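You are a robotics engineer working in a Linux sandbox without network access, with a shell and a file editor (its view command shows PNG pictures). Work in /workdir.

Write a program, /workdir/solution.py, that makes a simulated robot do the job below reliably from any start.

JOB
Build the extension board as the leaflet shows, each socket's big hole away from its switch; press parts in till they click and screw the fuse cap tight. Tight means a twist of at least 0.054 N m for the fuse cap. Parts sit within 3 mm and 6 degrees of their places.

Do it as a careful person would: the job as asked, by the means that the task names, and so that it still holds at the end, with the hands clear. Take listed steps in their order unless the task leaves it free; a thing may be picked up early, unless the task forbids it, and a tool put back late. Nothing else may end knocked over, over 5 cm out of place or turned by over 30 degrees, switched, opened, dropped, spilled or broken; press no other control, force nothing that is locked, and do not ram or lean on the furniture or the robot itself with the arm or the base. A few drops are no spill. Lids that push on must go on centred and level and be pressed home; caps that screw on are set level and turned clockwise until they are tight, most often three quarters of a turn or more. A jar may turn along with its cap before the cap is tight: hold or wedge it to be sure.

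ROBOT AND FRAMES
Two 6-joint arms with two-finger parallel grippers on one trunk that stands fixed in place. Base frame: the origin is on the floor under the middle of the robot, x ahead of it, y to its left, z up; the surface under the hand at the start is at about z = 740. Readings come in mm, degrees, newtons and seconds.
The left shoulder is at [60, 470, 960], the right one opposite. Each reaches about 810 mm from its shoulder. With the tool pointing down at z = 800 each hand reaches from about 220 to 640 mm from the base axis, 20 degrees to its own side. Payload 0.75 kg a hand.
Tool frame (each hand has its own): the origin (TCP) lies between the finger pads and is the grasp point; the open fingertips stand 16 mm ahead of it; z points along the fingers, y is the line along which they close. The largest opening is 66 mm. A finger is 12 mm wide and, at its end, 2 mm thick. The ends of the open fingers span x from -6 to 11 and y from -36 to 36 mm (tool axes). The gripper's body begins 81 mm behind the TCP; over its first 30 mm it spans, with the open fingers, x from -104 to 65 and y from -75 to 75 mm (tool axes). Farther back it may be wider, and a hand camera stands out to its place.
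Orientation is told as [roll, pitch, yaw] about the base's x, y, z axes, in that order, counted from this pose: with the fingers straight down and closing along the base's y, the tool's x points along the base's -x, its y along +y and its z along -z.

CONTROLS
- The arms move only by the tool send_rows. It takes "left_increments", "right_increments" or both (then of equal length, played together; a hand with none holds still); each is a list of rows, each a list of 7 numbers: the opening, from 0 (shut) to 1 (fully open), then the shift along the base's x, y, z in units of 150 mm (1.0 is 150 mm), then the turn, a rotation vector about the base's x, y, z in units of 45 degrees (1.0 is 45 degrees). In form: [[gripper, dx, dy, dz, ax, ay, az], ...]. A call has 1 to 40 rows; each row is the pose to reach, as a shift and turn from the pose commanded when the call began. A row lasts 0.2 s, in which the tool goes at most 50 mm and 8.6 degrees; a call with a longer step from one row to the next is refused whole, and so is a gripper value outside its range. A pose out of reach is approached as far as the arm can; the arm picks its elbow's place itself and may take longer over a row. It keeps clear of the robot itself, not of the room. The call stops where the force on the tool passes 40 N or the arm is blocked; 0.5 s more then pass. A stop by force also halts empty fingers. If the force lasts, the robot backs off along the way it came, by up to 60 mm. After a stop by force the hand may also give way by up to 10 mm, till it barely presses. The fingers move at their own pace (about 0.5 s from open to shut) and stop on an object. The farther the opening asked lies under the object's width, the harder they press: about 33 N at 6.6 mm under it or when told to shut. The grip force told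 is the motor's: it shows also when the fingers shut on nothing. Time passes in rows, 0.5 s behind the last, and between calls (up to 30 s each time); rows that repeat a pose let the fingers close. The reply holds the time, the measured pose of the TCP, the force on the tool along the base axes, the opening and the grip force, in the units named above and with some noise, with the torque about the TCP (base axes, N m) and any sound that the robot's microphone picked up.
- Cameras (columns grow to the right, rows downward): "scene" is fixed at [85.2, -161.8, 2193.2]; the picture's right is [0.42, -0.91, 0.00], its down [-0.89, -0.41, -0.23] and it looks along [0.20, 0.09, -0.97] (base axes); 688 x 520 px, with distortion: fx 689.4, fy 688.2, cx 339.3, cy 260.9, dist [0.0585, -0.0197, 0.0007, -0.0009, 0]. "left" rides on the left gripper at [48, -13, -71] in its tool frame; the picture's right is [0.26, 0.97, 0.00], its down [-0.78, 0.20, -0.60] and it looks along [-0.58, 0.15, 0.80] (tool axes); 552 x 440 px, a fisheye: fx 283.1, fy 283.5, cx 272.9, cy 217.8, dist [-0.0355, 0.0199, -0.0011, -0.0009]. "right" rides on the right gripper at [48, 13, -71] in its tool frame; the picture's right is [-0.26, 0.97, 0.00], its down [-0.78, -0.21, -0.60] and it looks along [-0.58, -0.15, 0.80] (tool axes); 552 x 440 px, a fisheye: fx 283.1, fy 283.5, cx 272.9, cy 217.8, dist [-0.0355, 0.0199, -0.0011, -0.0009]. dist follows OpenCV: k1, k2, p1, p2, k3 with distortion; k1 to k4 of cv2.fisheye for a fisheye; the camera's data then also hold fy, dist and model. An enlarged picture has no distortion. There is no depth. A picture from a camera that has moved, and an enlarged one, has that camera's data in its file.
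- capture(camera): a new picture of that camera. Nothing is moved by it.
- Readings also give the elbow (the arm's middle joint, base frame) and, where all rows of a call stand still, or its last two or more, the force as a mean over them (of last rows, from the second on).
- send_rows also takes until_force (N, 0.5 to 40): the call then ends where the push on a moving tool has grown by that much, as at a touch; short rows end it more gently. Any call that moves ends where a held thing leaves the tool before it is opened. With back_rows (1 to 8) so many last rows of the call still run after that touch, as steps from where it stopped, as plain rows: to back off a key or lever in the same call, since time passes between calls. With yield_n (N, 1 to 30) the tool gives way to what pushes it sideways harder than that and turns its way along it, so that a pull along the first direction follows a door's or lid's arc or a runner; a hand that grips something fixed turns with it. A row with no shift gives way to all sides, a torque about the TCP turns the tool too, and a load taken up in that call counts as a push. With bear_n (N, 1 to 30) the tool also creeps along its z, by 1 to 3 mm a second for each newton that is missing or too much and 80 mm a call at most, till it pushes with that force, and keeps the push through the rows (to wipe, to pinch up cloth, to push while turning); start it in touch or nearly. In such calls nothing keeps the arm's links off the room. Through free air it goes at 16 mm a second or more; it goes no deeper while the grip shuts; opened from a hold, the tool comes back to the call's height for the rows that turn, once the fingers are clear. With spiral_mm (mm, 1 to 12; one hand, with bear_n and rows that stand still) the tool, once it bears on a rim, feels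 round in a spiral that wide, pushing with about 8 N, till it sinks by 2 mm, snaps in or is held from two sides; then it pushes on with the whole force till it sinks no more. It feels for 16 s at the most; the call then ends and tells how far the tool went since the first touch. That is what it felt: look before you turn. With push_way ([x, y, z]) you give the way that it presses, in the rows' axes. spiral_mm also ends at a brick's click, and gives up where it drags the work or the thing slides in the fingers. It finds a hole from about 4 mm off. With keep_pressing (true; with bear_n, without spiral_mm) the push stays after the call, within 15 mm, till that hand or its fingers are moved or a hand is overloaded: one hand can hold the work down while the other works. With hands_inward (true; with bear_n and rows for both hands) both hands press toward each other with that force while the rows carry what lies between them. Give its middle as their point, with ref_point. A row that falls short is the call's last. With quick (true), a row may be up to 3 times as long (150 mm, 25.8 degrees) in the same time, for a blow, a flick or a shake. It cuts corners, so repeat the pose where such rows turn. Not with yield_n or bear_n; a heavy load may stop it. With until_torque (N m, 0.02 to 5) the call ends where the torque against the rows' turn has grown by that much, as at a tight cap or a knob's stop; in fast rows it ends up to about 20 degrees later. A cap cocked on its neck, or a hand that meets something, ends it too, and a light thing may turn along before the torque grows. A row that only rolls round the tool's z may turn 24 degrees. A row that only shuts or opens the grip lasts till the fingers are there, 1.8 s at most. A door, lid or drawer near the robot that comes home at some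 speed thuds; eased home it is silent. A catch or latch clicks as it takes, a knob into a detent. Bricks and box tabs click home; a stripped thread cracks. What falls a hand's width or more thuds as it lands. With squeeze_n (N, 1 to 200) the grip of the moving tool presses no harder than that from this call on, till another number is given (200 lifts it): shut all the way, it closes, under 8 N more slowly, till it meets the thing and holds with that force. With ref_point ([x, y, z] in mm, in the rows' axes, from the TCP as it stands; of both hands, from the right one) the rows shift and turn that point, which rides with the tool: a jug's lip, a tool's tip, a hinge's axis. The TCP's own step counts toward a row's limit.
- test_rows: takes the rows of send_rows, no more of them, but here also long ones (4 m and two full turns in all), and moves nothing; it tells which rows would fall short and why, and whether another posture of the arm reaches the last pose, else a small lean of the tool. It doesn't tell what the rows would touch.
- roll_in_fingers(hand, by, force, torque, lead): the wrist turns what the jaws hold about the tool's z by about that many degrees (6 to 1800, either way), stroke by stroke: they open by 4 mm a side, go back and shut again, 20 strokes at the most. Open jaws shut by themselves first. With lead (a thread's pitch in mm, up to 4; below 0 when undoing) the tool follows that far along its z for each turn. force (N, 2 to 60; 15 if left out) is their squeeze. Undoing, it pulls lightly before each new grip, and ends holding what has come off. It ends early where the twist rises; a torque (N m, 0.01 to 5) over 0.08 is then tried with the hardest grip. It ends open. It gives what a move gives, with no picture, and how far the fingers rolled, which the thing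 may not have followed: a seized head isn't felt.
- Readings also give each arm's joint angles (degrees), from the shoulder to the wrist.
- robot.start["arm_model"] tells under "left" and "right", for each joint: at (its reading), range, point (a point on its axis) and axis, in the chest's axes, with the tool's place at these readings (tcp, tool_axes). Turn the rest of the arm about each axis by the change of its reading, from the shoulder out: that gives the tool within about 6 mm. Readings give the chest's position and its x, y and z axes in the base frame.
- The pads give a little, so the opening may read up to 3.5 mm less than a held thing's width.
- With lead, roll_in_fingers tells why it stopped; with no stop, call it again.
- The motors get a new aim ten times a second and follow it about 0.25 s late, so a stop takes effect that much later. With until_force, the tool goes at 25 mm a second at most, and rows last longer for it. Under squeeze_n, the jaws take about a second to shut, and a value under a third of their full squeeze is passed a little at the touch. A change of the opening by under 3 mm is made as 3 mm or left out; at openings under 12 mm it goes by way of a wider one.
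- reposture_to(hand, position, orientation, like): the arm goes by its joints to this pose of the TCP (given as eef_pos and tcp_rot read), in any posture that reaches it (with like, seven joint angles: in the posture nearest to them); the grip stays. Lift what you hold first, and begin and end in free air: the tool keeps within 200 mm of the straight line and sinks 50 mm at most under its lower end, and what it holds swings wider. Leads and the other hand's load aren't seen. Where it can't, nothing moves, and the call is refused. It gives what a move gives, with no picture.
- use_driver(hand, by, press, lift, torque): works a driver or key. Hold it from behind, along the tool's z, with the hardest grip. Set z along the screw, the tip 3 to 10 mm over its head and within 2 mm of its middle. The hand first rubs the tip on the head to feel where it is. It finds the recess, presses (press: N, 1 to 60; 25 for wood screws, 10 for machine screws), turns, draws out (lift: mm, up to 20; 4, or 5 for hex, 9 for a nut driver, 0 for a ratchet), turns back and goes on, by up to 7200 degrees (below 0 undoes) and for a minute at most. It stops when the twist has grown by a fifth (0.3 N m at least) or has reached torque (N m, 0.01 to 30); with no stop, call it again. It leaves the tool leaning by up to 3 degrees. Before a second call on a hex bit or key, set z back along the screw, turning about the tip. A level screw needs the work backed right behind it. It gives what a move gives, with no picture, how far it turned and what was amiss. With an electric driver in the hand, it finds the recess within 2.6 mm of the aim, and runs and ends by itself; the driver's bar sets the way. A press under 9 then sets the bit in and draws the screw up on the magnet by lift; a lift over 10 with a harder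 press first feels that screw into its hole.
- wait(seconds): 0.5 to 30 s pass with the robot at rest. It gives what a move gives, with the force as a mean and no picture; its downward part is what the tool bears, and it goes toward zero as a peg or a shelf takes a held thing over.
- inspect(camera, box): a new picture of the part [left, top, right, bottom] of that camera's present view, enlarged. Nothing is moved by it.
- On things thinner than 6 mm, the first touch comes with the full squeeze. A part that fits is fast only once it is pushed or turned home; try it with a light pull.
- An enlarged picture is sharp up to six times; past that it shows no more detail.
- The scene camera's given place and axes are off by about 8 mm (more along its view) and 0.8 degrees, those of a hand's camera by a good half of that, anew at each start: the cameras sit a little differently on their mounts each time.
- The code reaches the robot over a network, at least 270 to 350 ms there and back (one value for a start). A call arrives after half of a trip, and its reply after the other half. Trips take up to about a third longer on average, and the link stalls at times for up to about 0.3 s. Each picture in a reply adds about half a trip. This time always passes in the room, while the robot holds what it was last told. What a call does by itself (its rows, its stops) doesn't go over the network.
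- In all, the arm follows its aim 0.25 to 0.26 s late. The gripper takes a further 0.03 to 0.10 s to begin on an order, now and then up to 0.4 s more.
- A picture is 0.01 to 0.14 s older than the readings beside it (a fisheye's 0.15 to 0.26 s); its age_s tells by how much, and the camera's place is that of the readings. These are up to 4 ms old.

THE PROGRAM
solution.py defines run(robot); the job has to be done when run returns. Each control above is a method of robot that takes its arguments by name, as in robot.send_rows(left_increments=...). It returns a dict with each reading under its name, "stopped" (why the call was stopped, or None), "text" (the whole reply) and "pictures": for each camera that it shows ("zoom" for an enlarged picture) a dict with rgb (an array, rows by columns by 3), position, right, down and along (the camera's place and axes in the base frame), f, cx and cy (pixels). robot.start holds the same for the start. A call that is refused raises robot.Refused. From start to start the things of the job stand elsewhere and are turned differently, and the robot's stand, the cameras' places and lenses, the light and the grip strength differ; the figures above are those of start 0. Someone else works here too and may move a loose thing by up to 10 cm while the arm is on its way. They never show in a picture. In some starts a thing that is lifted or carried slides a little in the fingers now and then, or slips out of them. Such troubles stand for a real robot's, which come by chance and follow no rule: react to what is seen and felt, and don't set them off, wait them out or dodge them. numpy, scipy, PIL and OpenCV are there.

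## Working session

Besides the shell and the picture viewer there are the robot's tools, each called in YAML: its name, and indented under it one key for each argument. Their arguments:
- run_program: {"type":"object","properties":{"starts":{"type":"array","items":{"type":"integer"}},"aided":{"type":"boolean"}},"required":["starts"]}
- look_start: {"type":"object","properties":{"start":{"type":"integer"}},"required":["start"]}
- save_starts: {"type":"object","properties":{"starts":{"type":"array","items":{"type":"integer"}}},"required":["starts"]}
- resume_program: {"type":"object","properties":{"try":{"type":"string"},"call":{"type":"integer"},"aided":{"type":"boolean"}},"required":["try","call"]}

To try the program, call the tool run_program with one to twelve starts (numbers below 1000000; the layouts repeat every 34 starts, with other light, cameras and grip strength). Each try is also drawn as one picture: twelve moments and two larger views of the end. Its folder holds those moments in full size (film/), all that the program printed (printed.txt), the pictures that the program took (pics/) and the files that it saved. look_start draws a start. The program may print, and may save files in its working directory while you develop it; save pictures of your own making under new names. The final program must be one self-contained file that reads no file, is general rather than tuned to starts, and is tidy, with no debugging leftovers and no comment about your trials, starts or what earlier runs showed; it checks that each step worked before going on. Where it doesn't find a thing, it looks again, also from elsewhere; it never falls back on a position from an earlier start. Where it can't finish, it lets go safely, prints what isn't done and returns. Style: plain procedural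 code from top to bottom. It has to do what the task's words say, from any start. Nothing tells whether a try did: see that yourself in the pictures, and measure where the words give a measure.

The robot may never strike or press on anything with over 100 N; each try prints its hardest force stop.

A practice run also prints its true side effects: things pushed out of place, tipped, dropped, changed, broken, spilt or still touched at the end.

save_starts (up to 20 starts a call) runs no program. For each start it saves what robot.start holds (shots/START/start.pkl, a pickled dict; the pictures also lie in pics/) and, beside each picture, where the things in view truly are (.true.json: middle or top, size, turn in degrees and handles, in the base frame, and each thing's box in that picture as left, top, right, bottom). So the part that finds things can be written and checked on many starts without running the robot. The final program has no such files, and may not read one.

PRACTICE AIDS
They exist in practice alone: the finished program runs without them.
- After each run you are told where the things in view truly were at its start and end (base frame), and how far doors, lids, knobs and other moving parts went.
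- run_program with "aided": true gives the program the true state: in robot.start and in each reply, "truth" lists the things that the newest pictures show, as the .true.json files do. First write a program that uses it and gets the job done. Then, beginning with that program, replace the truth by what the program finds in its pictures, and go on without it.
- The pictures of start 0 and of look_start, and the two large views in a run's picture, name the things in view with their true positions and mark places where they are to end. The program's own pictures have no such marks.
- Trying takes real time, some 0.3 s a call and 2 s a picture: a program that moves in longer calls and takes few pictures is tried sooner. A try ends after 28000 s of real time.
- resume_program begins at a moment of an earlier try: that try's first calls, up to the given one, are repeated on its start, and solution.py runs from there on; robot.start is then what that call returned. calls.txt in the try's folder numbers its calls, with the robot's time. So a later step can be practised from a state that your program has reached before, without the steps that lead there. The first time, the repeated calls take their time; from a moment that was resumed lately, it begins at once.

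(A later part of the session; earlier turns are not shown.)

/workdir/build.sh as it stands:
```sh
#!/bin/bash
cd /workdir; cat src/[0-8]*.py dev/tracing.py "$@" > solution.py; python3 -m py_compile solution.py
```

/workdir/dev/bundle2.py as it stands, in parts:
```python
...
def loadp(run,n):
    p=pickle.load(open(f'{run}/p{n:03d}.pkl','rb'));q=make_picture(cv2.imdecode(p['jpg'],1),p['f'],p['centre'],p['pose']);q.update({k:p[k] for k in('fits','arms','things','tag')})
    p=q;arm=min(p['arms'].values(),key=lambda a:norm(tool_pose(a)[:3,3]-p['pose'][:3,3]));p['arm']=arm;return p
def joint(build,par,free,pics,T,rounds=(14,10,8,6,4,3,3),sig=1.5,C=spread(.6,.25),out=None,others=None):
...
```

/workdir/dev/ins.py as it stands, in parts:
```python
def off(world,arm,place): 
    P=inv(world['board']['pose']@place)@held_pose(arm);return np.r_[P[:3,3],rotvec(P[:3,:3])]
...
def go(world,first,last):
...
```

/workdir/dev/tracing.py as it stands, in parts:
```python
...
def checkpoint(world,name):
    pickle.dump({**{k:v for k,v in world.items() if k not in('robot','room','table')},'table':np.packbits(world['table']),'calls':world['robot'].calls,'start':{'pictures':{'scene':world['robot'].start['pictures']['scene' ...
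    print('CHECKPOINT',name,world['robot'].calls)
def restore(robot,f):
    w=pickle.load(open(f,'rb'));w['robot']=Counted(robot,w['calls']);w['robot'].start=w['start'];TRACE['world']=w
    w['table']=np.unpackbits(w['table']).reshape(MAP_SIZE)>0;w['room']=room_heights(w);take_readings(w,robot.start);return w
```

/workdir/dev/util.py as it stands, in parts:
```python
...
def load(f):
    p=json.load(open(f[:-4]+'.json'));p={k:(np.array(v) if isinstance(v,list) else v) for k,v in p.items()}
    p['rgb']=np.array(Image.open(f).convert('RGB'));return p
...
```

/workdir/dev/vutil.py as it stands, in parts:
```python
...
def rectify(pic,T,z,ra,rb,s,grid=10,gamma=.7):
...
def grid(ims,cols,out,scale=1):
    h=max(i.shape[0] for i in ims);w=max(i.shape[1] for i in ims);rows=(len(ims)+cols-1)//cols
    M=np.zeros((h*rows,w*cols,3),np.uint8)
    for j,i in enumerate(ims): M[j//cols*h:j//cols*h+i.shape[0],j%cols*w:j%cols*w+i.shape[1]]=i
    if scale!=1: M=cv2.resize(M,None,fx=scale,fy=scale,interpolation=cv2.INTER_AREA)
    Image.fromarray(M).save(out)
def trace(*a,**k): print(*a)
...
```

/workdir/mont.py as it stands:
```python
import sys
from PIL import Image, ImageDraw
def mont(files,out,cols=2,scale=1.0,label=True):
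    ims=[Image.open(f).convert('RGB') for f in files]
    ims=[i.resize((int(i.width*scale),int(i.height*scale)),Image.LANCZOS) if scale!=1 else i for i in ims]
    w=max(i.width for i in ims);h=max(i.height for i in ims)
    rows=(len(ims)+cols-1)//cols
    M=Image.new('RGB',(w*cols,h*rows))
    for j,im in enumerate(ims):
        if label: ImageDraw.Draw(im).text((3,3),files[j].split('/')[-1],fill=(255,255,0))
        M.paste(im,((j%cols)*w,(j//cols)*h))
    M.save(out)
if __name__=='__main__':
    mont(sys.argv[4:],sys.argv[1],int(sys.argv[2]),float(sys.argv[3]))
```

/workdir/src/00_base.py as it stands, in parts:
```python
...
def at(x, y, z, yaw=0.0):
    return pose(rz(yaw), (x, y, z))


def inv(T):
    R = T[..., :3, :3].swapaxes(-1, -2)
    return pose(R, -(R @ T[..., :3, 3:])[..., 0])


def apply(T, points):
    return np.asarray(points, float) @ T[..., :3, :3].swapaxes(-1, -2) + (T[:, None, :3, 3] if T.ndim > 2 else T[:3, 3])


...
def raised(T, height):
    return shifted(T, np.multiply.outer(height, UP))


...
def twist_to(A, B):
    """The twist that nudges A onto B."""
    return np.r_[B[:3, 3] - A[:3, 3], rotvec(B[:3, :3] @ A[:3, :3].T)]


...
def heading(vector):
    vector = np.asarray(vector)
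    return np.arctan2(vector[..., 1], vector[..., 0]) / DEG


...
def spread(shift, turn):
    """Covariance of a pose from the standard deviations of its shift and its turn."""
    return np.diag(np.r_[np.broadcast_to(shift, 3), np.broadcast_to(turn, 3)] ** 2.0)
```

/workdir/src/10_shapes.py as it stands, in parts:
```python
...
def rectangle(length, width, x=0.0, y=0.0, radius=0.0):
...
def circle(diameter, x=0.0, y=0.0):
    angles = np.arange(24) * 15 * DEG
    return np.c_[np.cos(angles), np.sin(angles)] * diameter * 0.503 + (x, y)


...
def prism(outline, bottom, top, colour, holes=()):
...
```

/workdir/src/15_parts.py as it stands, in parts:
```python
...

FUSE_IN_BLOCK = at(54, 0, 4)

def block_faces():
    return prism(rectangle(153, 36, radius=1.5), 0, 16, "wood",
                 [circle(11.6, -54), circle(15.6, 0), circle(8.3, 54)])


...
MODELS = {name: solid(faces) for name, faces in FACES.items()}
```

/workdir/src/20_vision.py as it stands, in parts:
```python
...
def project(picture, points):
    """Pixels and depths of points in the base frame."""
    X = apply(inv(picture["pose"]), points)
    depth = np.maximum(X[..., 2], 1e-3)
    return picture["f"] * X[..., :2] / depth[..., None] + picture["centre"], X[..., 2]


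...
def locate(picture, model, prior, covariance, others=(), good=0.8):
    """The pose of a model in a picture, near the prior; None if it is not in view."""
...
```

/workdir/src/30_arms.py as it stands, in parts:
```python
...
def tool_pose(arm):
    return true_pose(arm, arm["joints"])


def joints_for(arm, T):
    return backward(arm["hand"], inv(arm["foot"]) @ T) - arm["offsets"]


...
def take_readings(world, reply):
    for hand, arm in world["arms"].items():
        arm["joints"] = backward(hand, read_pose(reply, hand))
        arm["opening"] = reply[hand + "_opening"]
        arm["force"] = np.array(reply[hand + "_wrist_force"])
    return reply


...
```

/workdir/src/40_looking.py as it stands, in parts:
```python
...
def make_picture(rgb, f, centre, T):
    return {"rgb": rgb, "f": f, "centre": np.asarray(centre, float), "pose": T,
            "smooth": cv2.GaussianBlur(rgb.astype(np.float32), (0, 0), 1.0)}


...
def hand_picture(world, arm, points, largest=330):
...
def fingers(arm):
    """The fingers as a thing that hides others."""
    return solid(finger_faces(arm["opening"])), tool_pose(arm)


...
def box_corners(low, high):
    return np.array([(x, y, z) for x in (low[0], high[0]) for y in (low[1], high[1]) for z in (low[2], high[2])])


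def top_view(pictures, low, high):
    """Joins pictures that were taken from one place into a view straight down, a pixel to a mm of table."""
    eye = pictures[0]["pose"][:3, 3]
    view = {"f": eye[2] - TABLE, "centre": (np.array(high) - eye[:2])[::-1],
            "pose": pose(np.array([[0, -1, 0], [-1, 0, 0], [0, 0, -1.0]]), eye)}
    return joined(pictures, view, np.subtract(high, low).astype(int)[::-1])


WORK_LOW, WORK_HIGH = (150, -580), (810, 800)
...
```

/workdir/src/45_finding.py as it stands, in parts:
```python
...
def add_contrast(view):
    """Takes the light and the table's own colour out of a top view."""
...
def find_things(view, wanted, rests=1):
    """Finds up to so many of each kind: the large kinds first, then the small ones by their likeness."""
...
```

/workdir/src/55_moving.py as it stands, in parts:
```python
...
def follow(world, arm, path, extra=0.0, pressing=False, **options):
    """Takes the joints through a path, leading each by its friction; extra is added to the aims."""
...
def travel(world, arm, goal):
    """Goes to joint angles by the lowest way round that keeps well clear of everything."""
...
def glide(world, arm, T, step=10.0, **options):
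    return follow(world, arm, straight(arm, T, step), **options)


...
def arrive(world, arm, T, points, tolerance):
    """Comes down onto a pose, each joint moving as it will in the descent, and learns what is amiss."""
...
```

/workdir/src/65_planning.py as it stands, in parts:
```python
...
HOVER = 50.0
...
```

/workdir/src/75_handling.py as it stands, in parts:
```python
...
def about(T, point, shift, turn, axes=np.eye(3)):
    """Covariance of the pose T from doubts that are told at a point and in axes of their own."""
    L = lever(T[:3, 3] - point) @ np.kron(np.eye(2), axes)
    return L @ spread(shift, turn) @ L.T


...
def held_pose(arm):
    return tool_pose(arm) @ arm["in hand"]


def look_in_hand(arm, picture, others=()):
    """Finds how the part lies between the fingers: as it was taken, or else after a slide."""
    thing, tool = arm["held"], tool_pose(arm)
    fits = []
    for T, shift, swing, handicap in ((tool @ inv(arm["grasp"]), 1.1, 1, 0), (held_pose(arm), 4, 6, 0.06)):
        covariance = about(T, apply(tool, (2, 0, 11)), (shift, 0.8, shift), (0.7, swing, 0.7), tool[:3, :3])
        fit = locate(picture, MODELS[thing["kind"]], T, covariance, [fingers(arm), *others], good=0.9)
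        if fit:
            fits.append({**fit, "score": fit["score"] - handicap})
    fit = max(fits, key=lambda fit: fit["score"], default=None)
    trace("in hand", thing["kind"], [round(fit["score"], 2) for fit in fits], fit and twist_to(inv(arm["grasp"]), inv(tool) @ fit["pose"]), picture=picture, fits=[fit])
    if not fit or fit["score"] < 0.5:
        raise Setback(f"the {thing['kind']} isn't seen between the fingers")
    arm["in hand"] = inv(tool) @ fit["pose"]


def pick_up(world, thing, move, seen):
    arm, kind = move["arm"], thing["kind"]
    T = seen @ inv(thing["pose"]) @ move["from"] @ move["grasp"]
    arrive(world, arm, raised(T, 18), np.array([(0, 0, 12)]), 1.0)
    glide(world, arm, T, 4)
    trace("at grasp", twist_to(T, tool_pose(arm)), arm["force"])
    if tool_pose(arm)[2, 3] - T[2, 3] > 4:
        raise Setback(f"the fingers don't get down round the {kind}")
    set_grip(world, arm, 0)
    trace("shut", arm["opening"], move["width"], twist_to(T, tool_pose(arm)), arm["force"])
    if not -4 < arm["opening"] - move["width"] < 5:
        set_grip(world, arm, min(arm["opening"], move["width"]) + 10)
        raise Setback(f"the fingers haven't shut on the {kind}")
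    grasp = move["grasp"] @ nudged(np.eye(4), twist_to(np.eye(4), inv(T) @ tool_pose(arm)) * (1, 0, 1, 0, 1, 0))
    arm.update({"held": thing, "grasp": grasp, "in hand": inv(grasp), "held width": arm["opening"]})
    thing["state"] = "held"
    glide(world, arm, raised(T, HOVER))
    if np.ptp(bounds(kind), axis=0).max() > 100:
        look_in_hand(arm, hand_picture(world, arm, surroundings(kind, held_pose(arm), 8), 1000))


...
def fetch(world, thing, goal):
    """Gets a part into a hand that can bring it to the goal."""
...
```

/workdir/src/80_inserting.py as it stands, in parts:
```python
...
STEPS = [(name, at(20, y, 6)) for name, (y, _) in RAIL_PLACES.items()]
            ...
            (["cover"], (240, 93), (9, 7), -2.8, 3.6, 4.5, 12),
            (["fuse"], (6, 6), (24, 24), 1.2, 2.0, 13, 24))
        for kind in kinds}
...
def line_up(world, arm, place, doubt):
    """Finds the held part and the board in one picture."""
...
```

resume_program:
  try: "035_start0"
  call: 846

```text
start 0: the program ran to its end; ended at 1756 s after 36 calls; force stops 0; side effects: xb fuse is still touched; picture: runs/038_start0/film.png
truly, at the start (base frame, mm): board shell middle [438.0, 24.0, 757.0], turned -91.0 degrees; earth rail middle [377.0, 322.0, 748.0], turned -67.0 degrees; neutral rail middle [305.0, 364.0, 748.0], turned 87.0 degrees; live rail middle [247.0, 272.0, 748.0], turned 89.0 degrees; surge guard middle [242.0, -253.0, 748.0], turned 26.0 degrees; grid frame middle [564.0, 444.0, 746.0], turned -69.0 degrees; socket module middle [594.0, 174.0, 754.0], turned 115.0 degrees; switch module middle [458.0, -195.0, 751.0], turned 3.0 degrees; socket module middle [311.0, 103.0, 754.0], turned -75.0 degrees; switch module middle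 [285.0, -402.0, 751.0], turned 12.0 degrees; socket module middle [333.0, 35.0, 754.0], turned 176.0 degrees; switch module middle [342.0, -306.0, 751.0], turned 134.0 degrees; socket module middle [325.0, -158.0, 754.0], turned 103.0 degrees; switch module middle [387.0, -382.0, 751.0], turned -23.0 degrees; charging module middle [303.0, -91.0, 751.0], turned -168.0 degrees; pilot lamp middle [556.0, 267.0, 747.0], turned 33.0 degrees
truly, at the end (base frame, mm): board shell middle [411.0, 46.0, 757.0], turned -85.0 degrees; neutral rail middle [413.0, 25.0, 754.0], turned -85.0 degrees; live rail middle [386.0, 23.0, 754.0], turned -85.0 degrees; cartridge fuse middle [372.0, 156.0, 801.0], turned -39.0 degrees; grid frame middle [411.0, 46.0, 775.0], turned -85.0 degrees; socket module middle [430.0, 103.0, 778.0], turned -85.0 degrees; switch module middle [458.0, -195.0, 751.0], turned 3.0 degrees; socket module middle [434.0, 52.0, 778.0], turned -85.0 degrees; switch module middle [285.0, -402.0, 751.0], turned 12.0 degrees; socket module middle [443.0, -52.0, 779.0], turned -85.0 degrees; switch module middle [376.0, 99.0, 778.0], turned -84.0 degrees; socket module middle [439.0, 0.0, 778.0], turned -85.0 degrees; switch module middle [387.0, -382.0, 751.0], turned -23.0 degrees; charging module middle [426.0, 153.0, 778.0], turned 94.0 degrees; pilot lamp middle [374.0, 129.0, 779.0], turned 4.0 degrees; fuse holder middle [372.0, 156.0, 782.0], turned 43.0 degrees
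===== 17 fuse
[846] plan fuse right True 6.5 6 [374.31 140.18 789.36] tilts [35, 35] 
[850] look block [(0.62), (0.59)] [-0.23 -6.59  2.8  -0.29  0.56  0.15] #1
[851] look fuse [(0.65)] [-0.92  0.72 -0.75  0.25  0.01  0.36] #2
[853] at grasp [-1.76 -1.5  -3.02 -0.65  0.72 -0.26] [-6.3 -5.9  1.9] 
[854] shut 4.6 6 [-0.37  0.8  -1.53 -0.14  0.09  0.15] [-0.7 -0.3  1.8] 
[857] in hand fuse [(0.91), (0.48)] [-2.86  0.36 -1.11  0.73 -0.16 -0.66] #3
[857] board 0.89 [-0.34 -0.73 -0.59 -0.34 -0.16 -0.21] #4
CHECKPOINT above17 857
[857] corners [86.59  9.54 13.83 51.98 53.51 55.17  9.16 27.78] [-17.   8.   3. -11. -11. -11.   6.   1.] [16. 15. 14. 12. 14. 13. 13. 17.] [22. 23. 32. 47. 54. 56. 57. 37.] 
[859] in hand fuse [(0.97), (0.85)] [-2.45  0.08 -0.61  1.1  -0.19 -0.09] #5
[859] board 0.88 [-0.17  0.18 -0.08 -0.17 -0.09 -0.  ] #6
[861] above [-0. -1.] [ 0.16 -1.01 -2.93 24.    0.18 -0.05] 
[863] dipped [ 1.69 -0.22 -1.65 24.22  0.66 -0.02] [-0.8 -1.1  6.2] 
[864] stage [ 2.96  0.25 -1.58 24.2   0.77  0.06] [-1.6 -7.7  6.6] 
[865] stage [ 4.14  1.52 -2.44 -0.02  0.88 -0.1 ] [-4.  -9.9  5.1] 
[866] stage [ 9.08  0.84 -1.98 -0.22  2.58 -0.1 ] [ 4.1 10.2 11. ] 
[868] in hand fuse [(0.51), (0.85)] [-12.56   0.01  -2.42   1.    -8.85  -0.03] #7
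[868] board 0.86 [ 0.29  0.02 -0.36 -0.03 -0.14 -0.05] #8
[868] in? 33.8 [-15.37  -0.34  33.2   -0.5   11.2   -0.13] 
[869] corners [39.86  6.24 51.94 51.03 52.66 53.22 48.59  9.31] [ -4.  11. -11. -11. -11. -11.  -7.  12.] [ 9.  9. 12. 11. 13. 11. 12. 11.] [25. 23. 32. 48. 52. 53. 58. 37.] 
[871] in hand fuse [(0.91)] [-1.81 -0.38 -1.15  0.89 -0.03 -0.11] #9
[871] board 0.87 [-0.29 -0.07  0.03  0.17  0.09  0.14] #10
[875] above [0.71 0.71] [  0.    -1.11  -3.25 -17.16  16.66  -0.28] 
[877] dipped [ -2.64  -1.11  -1.84 -17.    17.39   0.12] [-3.7 -7.   6.4] 
[878] stage [ -1.46  -0.67   0.82 -16.86  17.36   0.3 ] [ 3.1  7.3 -0.2] 
[879] stage [ 0.91  0.39  7.64  0.11 -0.07  0.58] [-5.6 -8.4  0.1] 
[880] stage [ 0.91  0.1  12.62  0.1  -0.36  0.49] [ -6.  -14.7   6. ] 
[882] in hand fuse [] None #11
SETBACK the fuse isn't seen between the fingers
```

```bash
cd /workdir/runs/038_start0 && python3 /workdir/mont.py /workdir/v/m.png 3 0.75 o001.jpg o002.jpg o003.jpg o005.jpg o007.jpg o009.jpg o010.jpg o011.jpg
```

```text
(no output)
```

View /workdir/v/m.png

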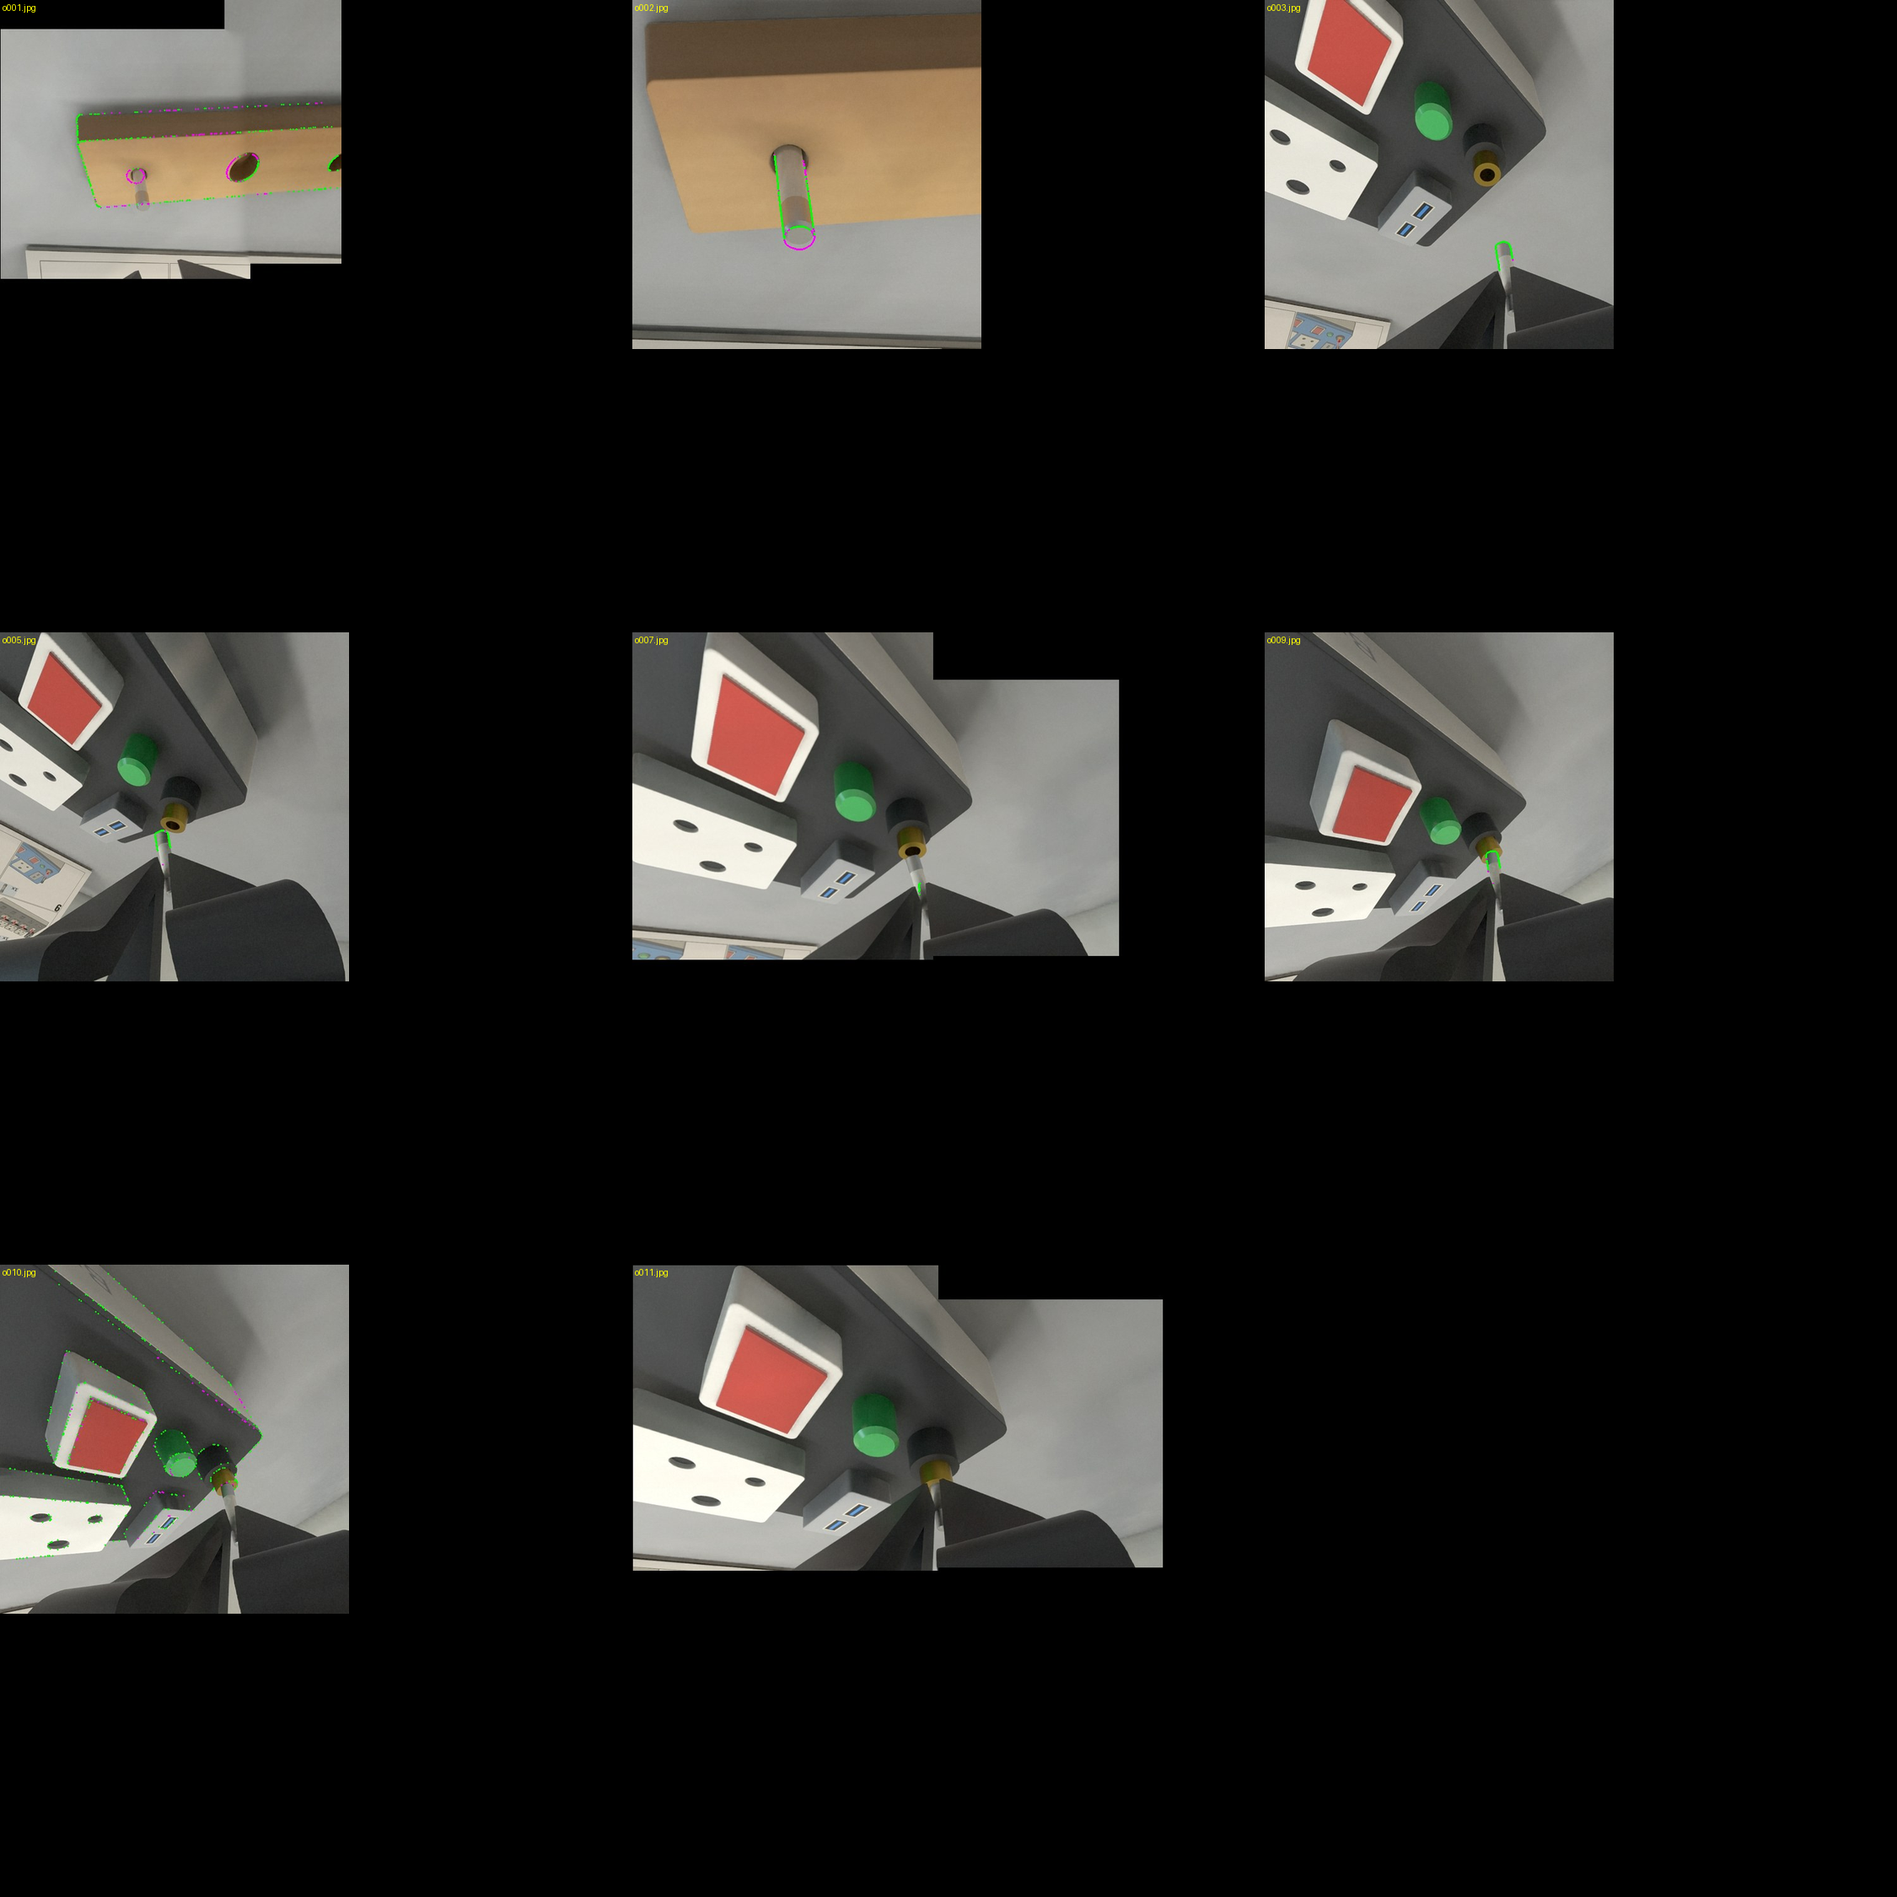

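```bash
cd /workdir && python3 - <<'E'
import json,glob,collections
d=collections.defaultdict(set)
for f in glob.glob('shots/*/pics/*.true.json'):
    for t in json.load(open(f))['things']:
        d[t['name']].add(tuple(t['size']))
for k,v in d.items(): print(k,v)
E
cat dev/vutil.py dev/bundle2.py; cat mont.py
```

```text
board shell {(268.0, 112.0, 34.0)}
earth rail {(200.0, 12.0, 16.0)}
neutral rail {(200.0, 12.0, 16.0)}
live rail {(200.0, 12.0, 16.0)}
surge guard {(24.0, 40.0, 16.0)}
grid frame {(268.0, 112.0, 11.0)}
socket module {(44.0, 45.0, 28.0)}
switch module {(22.0, 30.0, 28.0)}
charging module {(22.0, 45.0, 28.0)}
pilot lamp {(14.0, 14.0, 30.0)}
cartridge fuse {(6.0, 6.0, 32.0)}
import json,sys,pickle,time
from PIL import Image
import os,glob
for f in sorted(glob.glob('/workdir/src/[0-9]*.py')):
    exec(compile(open(f).read(),f,'exec'))
np.set_printoptions(precision=2,suppress=True,linewidth=200)
def mkpic(p):
    rgb=p['rgb']
    return {'rgb':rgb,'f':p['f'],'centre':np.array([p['cx'],p['cy']])-0.5,'smooth':cv2.GaussianBlur(rgb.astype(np.float32),(0,0),1.0),
      'pose':pose(Rotation.from_matrix(np.array([p['right'],p['down'],p['along']]).T).as_matrix(),p['position'])}
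def loadpic(f):
    p=json.load(open(f[:-4]+'.json'));p['rgb']=np.array(Image.open(f).convert('RGB'));return mkpic(p)
def overlay(pic,fits,gamma=.7):
    im=(255*(pic['rgb']/255.)**gamma).astype(np.uint8)
    for r in fits:
        if r is None: continue
        px=project(pic,apply(r['pose'],r['edges']['points']))[0]
        for (u,v),m in zip(px,r['matched']):
            cv2.circle(im,(int(round(u)),int(round(v))),1,(0,255,0) if m>.5 else (255,0,255),-1)
    return im
def wire(pic,things,gamma=.7,im=None,col=(255,255,0)):
    if im is None: im=(255*(pic['rgb']/255.)**gamma).astype(np.uint8)
    h,w=im.shape[:2]
    n,f,c,o,s=draw(pic,things,(0,0,w,h));s=s[f]
    e=np.zeros((h,w),bool);e[:,:-1]|=s[:,1:]!=s[:,:-1];e[:-1]|=s[1:]!=s[:-1]
    im[e]=col;return im
def rectify(pic,T,z,ra,rb,s,grid=10,gamma=.7):
    A,B=np.meshgrid(np.arange(ra[0],ra[1],1/s),np.arange(rb[1],rb[0],-1/s))
    uv=project(pic,apply(T,np.stack([A,B,np.full(A.shape,z)],-1)))[0].astype(np.float32)
    im=cv2.remap(pic['rgb'],uv[...,0],uv[...,1],cv2.INTER_CUBIC)
    im=(255*(im/255.)**gamma).astype(np.uint8)
    if grid:
        ov=im.copy()
        for x in range(int(np.ceil(ra[0]/grid))*grid,ra[1],grid):
            cv2.line(ov,(int((x-ra[0])*s),0),(int((x-ra[0])*s),9999),(0,255,255),1);cv2.putText(im,str(x),(int((x-ra[0])*s),10),0,.3,(255,255,0))
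        for y in range(int(np.ceil(rb[0]/grid))*grid,rb[1],grid):
            cv2.line(ov,(0,int((rb[1]-y)*s)),(9999,int((rb[1]-y)*s)),(0,255,255),1);cv2.putText(im,str(y),(0,int((rb[1]-y)*s)),0,.3,(255,255,0))
        im=cv2.addWeighted(im,.75,ov,.25,0)
    return im
def grid(ims,cols,out,scale=1):
    h=max(i.shape[0] for i in ims);w=max(i.shape[1] for i in ims);rows=(len(ims)+cols-1)//cols
    M=np.zeros((h*rows,w*cols,3),np.uint8)
    for j,i in enumerate(ims): M[j//cols*h:j//cols*h+i.shape[0],j%cols*w:j%cols*w+i.shape[1]]=i
    if scale!=1: M=cv2.resize(M,None,fx=scale,fy=scale,interpolation=cv2.INTER_AREA)
    Image.fromarray(M).save(out)
def trace(*a,**k): print(*a)
def fake_world(n):
    st=pickle.load(open(f'/workdir/shots/{n%34}/start.pkl','rb'))
    w={'arms':{h:new_arm(st,h) for h in HANDS},'moves':0};take_readings(w,st);return w
def load_world(f):
    w=pickle.load(open(f,'rb'));w['table']=np.unpackbits(w['table']).reshape(MAP_SIZE)>0;w['room']=room_heights(w);return w
exec(open('dev/bundle.py').read())
def loadp(run,n):
    p=pickle.load(open(f'{run}/p{n:03d}.pkl','rb'));q=make_picture(cv2.imdecode(p['jpg'],1),p['f'],p['centre'],p['pose']);q.update({k:p[k] for k in('fits','arms','things','tag')})
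    p=q;arm=min(p['arms'].values(),key=lambda a:norm(tool_pose(a)[:3,3]-p['pose'][:3,3]));p['arm']=arm;return p
def joint(build,par,free,pics,T,rounds=(14,10,8,6,4,3,3),sig=1.5,C=spread(.6,.25),out=None,others=None):
    par=dict(par);p0=dict(par);n=len(free);N=n+6+6*len(pics);E=np.zeros((len(pics),6));Ci=np.linalg.inv(C)
    for reach in rounds:
      for rep in range(2):
        m=solid(build(par));a,b=segs(m);V=m['points'];dV=[]
        for k in free:
            q=dict(par);q[k]+=0.01;dV.append((solid(build(q))['points']-V)/0.01)
        dV=np.array(dV);H=np.eye(N)*1e-3;g=np.zeros(N);H[:n,:n]+=np.eye(n)/sig**2;g[:n]=[(p0[k]-par[k])/sig**2 for k in free];fits=[]
        for i,pic in enumerate(pics):
            Ti=nudged(T,E[i]);e=model_edges(pic,m,Ti,[fingers(pic['arm'])],count=1200);X=e['points']
            d=V[b]-V[a];t=np.clip(np.einsum('nsk,sk->ns',X[:,None]-V[a],d)/((d*d).sum(1)+1e-9),0,1)
            dist=np.linalg.norm(V[a]+t[...,None]*d-X[:,None],axis=2);s=dist.argmin(1);t=t[np.arange(len(s)),s]
            X=V[a[s]]+t[:,None]*d[s]
            px,mo=pixel_motion(pic,Ti,X);off,st,seen=find_edges(pic,e,px,reach)
            J=np.einsum('nk,nkj->nj',e['normals'],mo)
            dX=dV[:,a[s]]*(1-t)[:,None]+dV[:,b[s]]*t[:,None]
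            A=np.zeros((len(J),N));A[:,:n]=np.einsum('nj,pnj->np',J[:,:3],dX@Ti[:3,:3].T);A[:,n:n+6]=J;sl=slice(n+6+6*i,n+12+6*i);A[:,sl]=J
            w=st*np.maximum(1-(off/(reach+.5))**2,0)**2*.3/reach
            H+=A.T@(A*w[:,None]);g+=A.T@(w*off);H[sl,sl]+=Ci;g[sl]-=Ci@E[i]
            fits.append({'pose':Ti,'edges':e,'matched':(np.abs(off)<1.6)*np.minimum(st/.35,1)})
        x=np.linalg.solve(H,g)
        for k,v in zip(free,x): par[k]+=v
        T=nudged(T,x[n:n+6]);E+=x[n+6:].reshape(-1,6)
    sd=np.sqrt(np.diag(np.linalg.inv(H)))
    print(' '.join(f'{k}={par[k]:.2f}({s:.2f})' for k,s in zip(free,sd)))
    print('  scores',np.round([f['matched'].mean() for f in fits],2),'z',round(T[2,3],1),'tilt',round(np.arccos(min(T[2,2],1))/DEG,1),'E',E.std(0))
    return par,[overlay(p,[f]) for p,f in zip(pics,fits)]
import sys
from PIL import Image, ImageDraw
def mont(files,out,cols=2,scale=1.0,label=True):
    ims=[Image.open(f).convert('RGB') for f in files]
    ims=[i.resize((int(i.width*scale),int(i.height*scale)),Image.LANCZOS) if scale!=1 else i for i in ims]
    w=max(i.width for i in ims);h=max(i.height for i in ims)
    rows=(len(ims)+cols-1)//cols
    M=Image.new('RGB',(w*cols,h*rows))
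    for j,im in enumerate(ims):
        if label: ImageDraw.Draw(im).text((3,3),files[j].split('/')[-1],fill=(255,255,0))
        M.paste(im,((j%cols)*w,(j//cols)*h))
    M.save(out)
if __name__=='__main__':
    mont(sys.argv[4:],sys.argv[1],int(sys.argv[2]),float(sys.argv[3]))
```

```bash
cd /workdir && cat > dev/t16.py <<'E'
exec(open('dev/bundle2.py').read())
import glob
ims=[]
for f in sorted(glob.glob('runs/01[01]_*/tiles.pkl'))[:8]:
    tiles=pickle.load(open(f,'rb'))
    if 'smooth' not in tiles[0]: tiles=[make_picture(t['rgb'],t['f'],t['centre'],t['pose']) for t in tiles]
    view=add_contrast(top_view(tiles,WORK_LOW,WORK_HIGH))
    b=find_things(view,{'block':1})
    if not b: print(f,'none');continue
    T=b[0]['pose'];print(f,b[0]['merit'],T[:3,3],heading(T[:3,0]))
    best=max(tiles,key=lambda t:-np.abs(project(t,T[:3,3])[0]-t['centre']).max())
    ims.append(rectify(best,T,16,(-90,90),(-28,28),3.5,grid=0))
grid(ims,2,'v/m.png')
E
python3 dev/t16.py
```

```text
runs/010_start0/tiles.pkl 1.1996788210868836 [587.39 -34.24 740.  ] -76.19180262008712
runs/010_start17/tiles.pkl 1.3337125239372254 [597.32 188.77 740.  ] -89.62326119948052
runs/011_start1/tiles.pkl 1.0882580180168153 [485.49 228.12 740.  ] -85.5914959547351
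runs/011_start11/tiles.pkl 1.1211124119758606 [539.12 130.19 740.  ] 90.32090281457995
runs/011_start14/tiles.pkl 1.1267777256965636 [523.47 114.05 740.  ] 90.76172011881252
runs/011_start24/tiles.pkl 1.1874160776138305 [626.33 185.85 740.  ] -76.97448608628373
runs/011_start25/tiles.pkl 1.3260961275100707 [587.27 201.85 740.  ] 78.58012326560855
runs/011_start31/tiles.pkl 1.1189270000457765 [530.18 123.79 740.  ] -88.97616911026078
```

View /workdir/v/m.png

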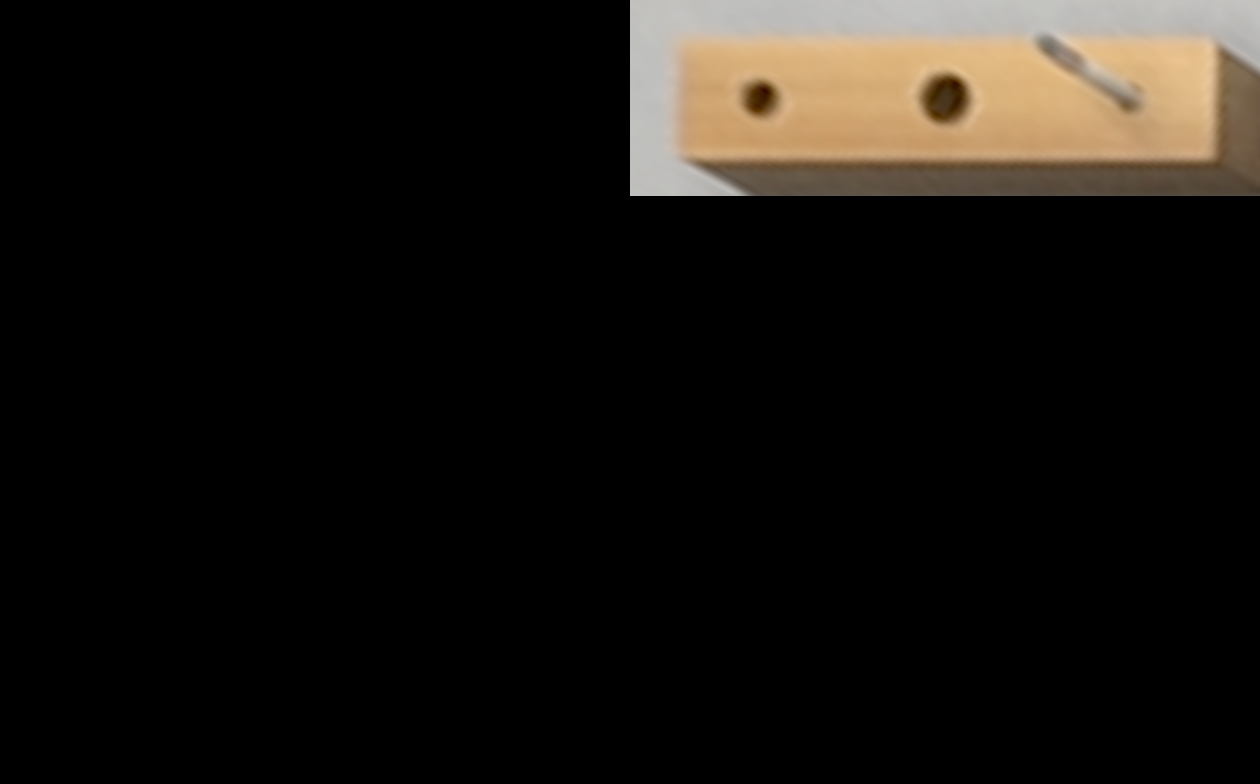

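```bash
cd /workdir && cat > dev/t16.py <<'E'
exec(open('dev/bundle2.py').read())
import glob
p1,p2=loadp('runs/038_start0',1),loadp('runs/038_start0',2)
T=p1['fits'][0].copy();T[2,3]=740
pics=[p1,p2]
for run in ('013_start0','033_start0','035_start0','036_start0','026_start0'):
  for f in sorted(glob.glob(f'runs/{run}/p*.pkl')):
    try: p=loadp('runs/'+run,int(f[-7:-4]))
    except Exception as e: continue
    px,d=project(p,apply(T,MODELS['block']['points']))
    h,w=p['rgb'].shape[:2]
    if ((px>0)&(px<(w,h))).all() and d.min()>0:
        fit=locate(p,MODELS['block'],T,spread((4,4,2),1),[fingers(p['arm'])])
        if fit and fit['score']>.5 and not any(np.allclose(p['pose'],o['pose']) for o in pics):
            print(f,round(fit['score'],2),twist_to(T,fit['pose']),round(p['f']/d.mean(),1));pics.append(p)
def build(q): return prism(rectangle(q['L'],q['W'],radius=1.5),0,q['H'],'wood',[circle(q['a'],-q['xa']),circle(q['b'],0),circle(q['c'],q['xc'])])
par=dict(L=153,W=36,H=16,a=11.6,b=15.6,c=8.3,xa=54,xc=54)
par,ims=joint(build,par,list(par),pics[:10],T,C=spread(1.2,.3),sig=2.5)
grid(ims[:2],2,'v/m.png',.9)
E
python3 dev/t16.py
```

```text
runs/013_start0/p001.pkl 0.81 [-6.78  9.21  5.16 -5.58  0.54  1.59] 0.6
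runs/013_start0/p002.pkl 0.82 [-3.21  9.81  3.14 -1.35 -0.18 -2.09] 0.8
runs/013_start0/p003.pkl 0.68 [-0.32 -0.04  6.54  0.23 -0.54 -0.77] 0.9
runs/013_start0/p004.pkl 0.78 [-2.6   6.09  0.25 -1.01  0.31 -1.68] 0.9
runs/013_start0/p006.pkl 0.79 [-2.52  6.53  4.88 -1.15 -0.61 -2.35] 1.1
runs/013_start0/p007.pkl 0.83 [-6.15 -0.67  6.25 -0.38  0.8  -1.42] 1.1
runs/013_start0/p009.pkl 0.62 [-5.8   3.05  6.34 -0.45  0.51 -1.4 ] 1.3
runs/013_start0/p011.pkl 0.8 [-4.66  6.1   5.38 -0.68 -0.1  -1.6 ] 0.8
runs/013_start0/p012.pkl 0.85 [-17.27   2.79  -3.11  -0.13   2.38  -0.78] 0.7
runs/013_start0/p014.pkl 0.86 [-10.06  -0.71   3.95   0.97   0.3    0.44] 1.0
runs/013_start0/p015.pkl 0.77 [-7.57  3.94  7.65 -0.63 -0.19 -1.93] 0.9
runs/013_start0/p016.pkl 0.72 [-4.91  0.23  5.76  0.79  0.77  0.05] 1.1
runs/013_start0/p019.pkl 0.85 [-5.14  6.29  4.16 -0.5   0.86 -1.85] 0.9
runs/013_start0/p021.pkl 0.84 [-7.71  2.88  6.27 -0.11  0.99 -1.16] 1.0
runs/013_start0/p022.pkl 0.75 [-6.23  3.17  4.25 -1.01  0.73 -2.47] 1.2
runs/033_start0/p001.pkl 0.74 [-0.74  5.84  0.52  0.01  0.28 -0.84] 1.5
runs/033_start0/p039.pkl 0.81 [-2.79  6.49  2.96 -0.55  0.74 -1.6 ] 1.6
runs/026_start0/p035.pkl 0.82 [-2.63  5.95  0.65  0.19  0.58 -1.43] 1.5
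runs/026_start0/p037.pkl 0.69 [-3.85  5.97  3.69  0.06  1.5  -1.01] 1.9
L=161.99(0.48) W=35.22(0.21) H=19.47(0.18) a=11.06(0.38) b=15.10(0.23) c=8.28(0.10) xa=55.43(0.32) xc=55.11(0.18)
  scores [0.76 0.83 0.44 0.98 0.99 0.95 0.97 0.99 0.96 0.98] z 735.3 tilt 2.7 E [1.37 1.27 1.52 0.2  0.45 0.14]
```

View /workdir/v/m.png

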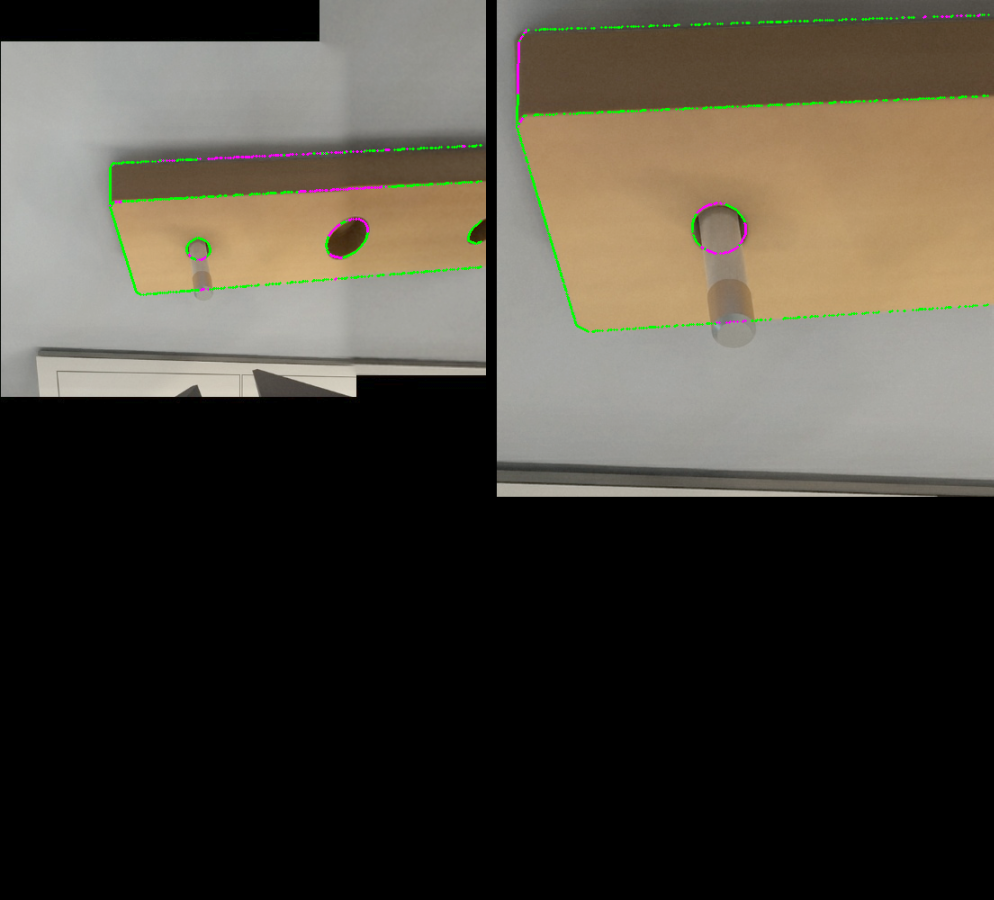

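```bash
cd /workdir && sed -i 's/def joint(build,par,free,pics,T,rounds=(14,10,8,6,4,3,3),sig=1.5,C=spread(.6,.25),out=None,others=None):/def joint(build,par,free,pics,T,rounds=(14,10,8,6,4,3,3),sig=1.5,C=spread(.6,.25),out=None,others=None,flat=False):/; s/        x=np.linalg.solve(H,g)/        if flat: H[n+2:n+5,n+2:n+5]+=np.eye(3)*1e6\n        x=np.linalg.solve(H,g)/' dev/bundle2.py && cat > dev/t16.py <<'E'
exec(open('dev/bundle2.py').read())
p1,p2=loadp('runs/038_start0',1),loadp('runs/038_start0',2)
T=p1['fits'][0];T=at(T[0,3]+2,T[1,3]+2,740,heading(T[:3,0]))
pics=[p1,p2]+[loadp('runs/'+r,n) for r,n in(('033_start0',1),('033_start0',39),('026_start0',35),('026_start0',37))]
def build(q): return prism(rectangle(q['L'],q['W'],radius=1.5),0,q['H'],'wood',[circle(q['a'],-q['xa']),circle(q['b'],0),circle(q['c'],q['xc'])])
for P in (pics[:2],pics):
  par=dict(L=156,W=34,H=18,a=11,b=15,c=8,xa=53,xc=53)
  par,ims=joint(build,par,list(par),P,T,C=spread(.8,.25),sig=4,flat=True,rounds=(20,14,10,8,6,4,3,3))
E
python3 dev/t16.py
```

```text
L=158.34(0.78) W=35.79(0.21) H=16.20(0.13) a=11.97(0.89) b=15.01(0.25) c=8.26(0.09) xa=54.50(0.72) xc=54.26(0.30)
  scores [0.78 0.93] z 740.0 tilt 0.0 E [0.02 0.41 0.33 0.11 0.05 0.31]
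L=159.10(0.40) W=35.75(0.13) H=16.22(0.09) a=11.41(0.16) b=15.02(0.19) c=8.26(0.09) xa=54.65(0.19) xc=54.64(0.17)
  scores [0.77 0.93 0.8  0.96 0.95 0.9 ] z 740.0 tilt 0.0 E [0.42 0.49 0.31 0.23 0.16 0.19]
```

```bash
cd /workdir && python3 - <<'E'
p='src/15_parts.py';s=open(p).read()
s=s.replace('at(54, 0, 4)','at(55, 0, 4)').replace('rectangle(153, 36, radius=1.5)','rectangle(159.8, 35.8, radius=1.5)').replace('[circle(11.6, -54), circle(15.6, 0), circle(8.3, 54)]','[circle(11.4, -55), circle(15.2, 0), circle(8.3, 55)]')
open(p,'w').write(s)
p='src/75_handling.py';s=open(p).read()
a=s.index('def look_in_hand');b=s.index('def pick_up')
s=s[:a]+'''def look_in_hand(arm, picture, others=()):
    """Finds how the part lies between the fingers, as it was taken or else after a slide; True if it is seen."""
    thing, tool = arm["held"], tool_pose(arm)
    fits = []
    for T, shift, swing, handicap in ((tool @ inv(arm["grasp"]), 1.1, 1, 0), (held_pose(arm), 4, 6, 0.06)):
        covariance = about(T, apply(tool, (2, 0, 11)), (shift, 0.8, shift), (0.7, swing, 0.7), tool[:3, :3])
        fit = locate(picture, MODELS[thing["kind"]], T, covariance, [fingers(arm), *others], good=0.9)
        if fit:
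            fits.append({**fit, "score": fit["score"] - handicap})
    for fit in fits:
        fit["score"] *= min(1, len(fit["matched"]) / max(0.7 * max(len(other["matched"]) for other in fits), 50))
    fit = max(fits, key=lambda fit: fit["score"], default=None)
    trace("in hand", thing["kind"], [round(fit["score"], 2) for fit in fits], fit and twist_to(inv(arm["grasp"]), inv(tool) @ fit["pose"]), picture=picture, fits=[fit])
    if not fit or fit["score"] < 0.5:
        return False
    arm["in hand"] = inv(tool) @ fit["pose"]
    return True


'''+s[b:]
open(p,'w').write(s)
p='src/80_inserting.py';s=open(p).read()
s=s.replace('''            (["fuse"], (6, 6), (24, 24), 1.2, 2.0, 13, 24))''','''            (["fuse"], (6, 6), (24, 24), 1.2, 2.0, 13, 24),
            (["cap"], (12, 12), (0, 0), 0, 0, 0, 8))''')
open(p,'w').write(s)
E
cat > dev/e30.py <<'E'
def snap(world,arm,name):
    P=world['board']['pose']@at(-113,-30,60)
    trace(name,arm['force'],picture=hand_picture(world,arm,apply(P,box_corners((-25,-25,-15),(25,25,25)))))
def run(robot):
    world=restore(robot,'/workdir/runs/035_start0/ck_done15.pkl')
    block=[t for t in world['things'] if t['kind']=='block'][0]
    block['pose']=block['pose']@at(0,0,0,180)
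    world['things'].append({"kind":"fuse","in block":True,"pose":block['pose']@FUSE_IN_BLOCK,"state":"loose"})
    world['repeat']=3
    go(world,17,18)
    cap=[t for t in world['things'] if t['kind']=='cap'][0];place=STEPS[18][1]
    move=fetch(world,cap,world['board']['pose']@raised(place,4));arm=move['arm']
    place=raised(inv(world['board']['pose'])@move['to'],-4)
    travel(world,arm,joints_for(arm,raised(move['to']@move['grasp'],HOVER)))
    line_up(world,arm,place,4)
    tool=lambda h: world['board']['pose']@raised(place,h)@inv(arm['in hand'])
    glide(world,arm,tool(24));line_up(world,arm,place,2)
    arrive(world,arm,tool(12),np.array([arm['in hand'][:3,3]]),.8);trace('above',off(world,arm,place),arm['force']);snap(world,arm,'above')
    checkpoint(world,'cap')
    for h in (8,6,4,2,0):
        glide(world,arm,tool(h),2);trace('down',h,off(world,arm,place),arm['force'])
    line_up(world,arm,place,2);trace('seen',off(world,arm,place));snap(world,arm,'down')
    for k in range(3):
        r=take_readings(world,world['robot'].roll_in_fingers(hand=arm['hand'],by=360,force=20,torque=0.07,lead=1.5))
        print(r['text']);trace('rolled',off(world,arm,place),arm['joints']);snap(world,arm,'rolled')
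    arm['lost']=True;arm['held']=None;arm['grip']=40
    follow(world,arm,[arm['joints']])
    glide(world,arm,raised(tool_pose(arm),50));snap(world,arm,'end')
E
./build.sh dev/ins.py dev/e30.py
```

```text
(no output)
```

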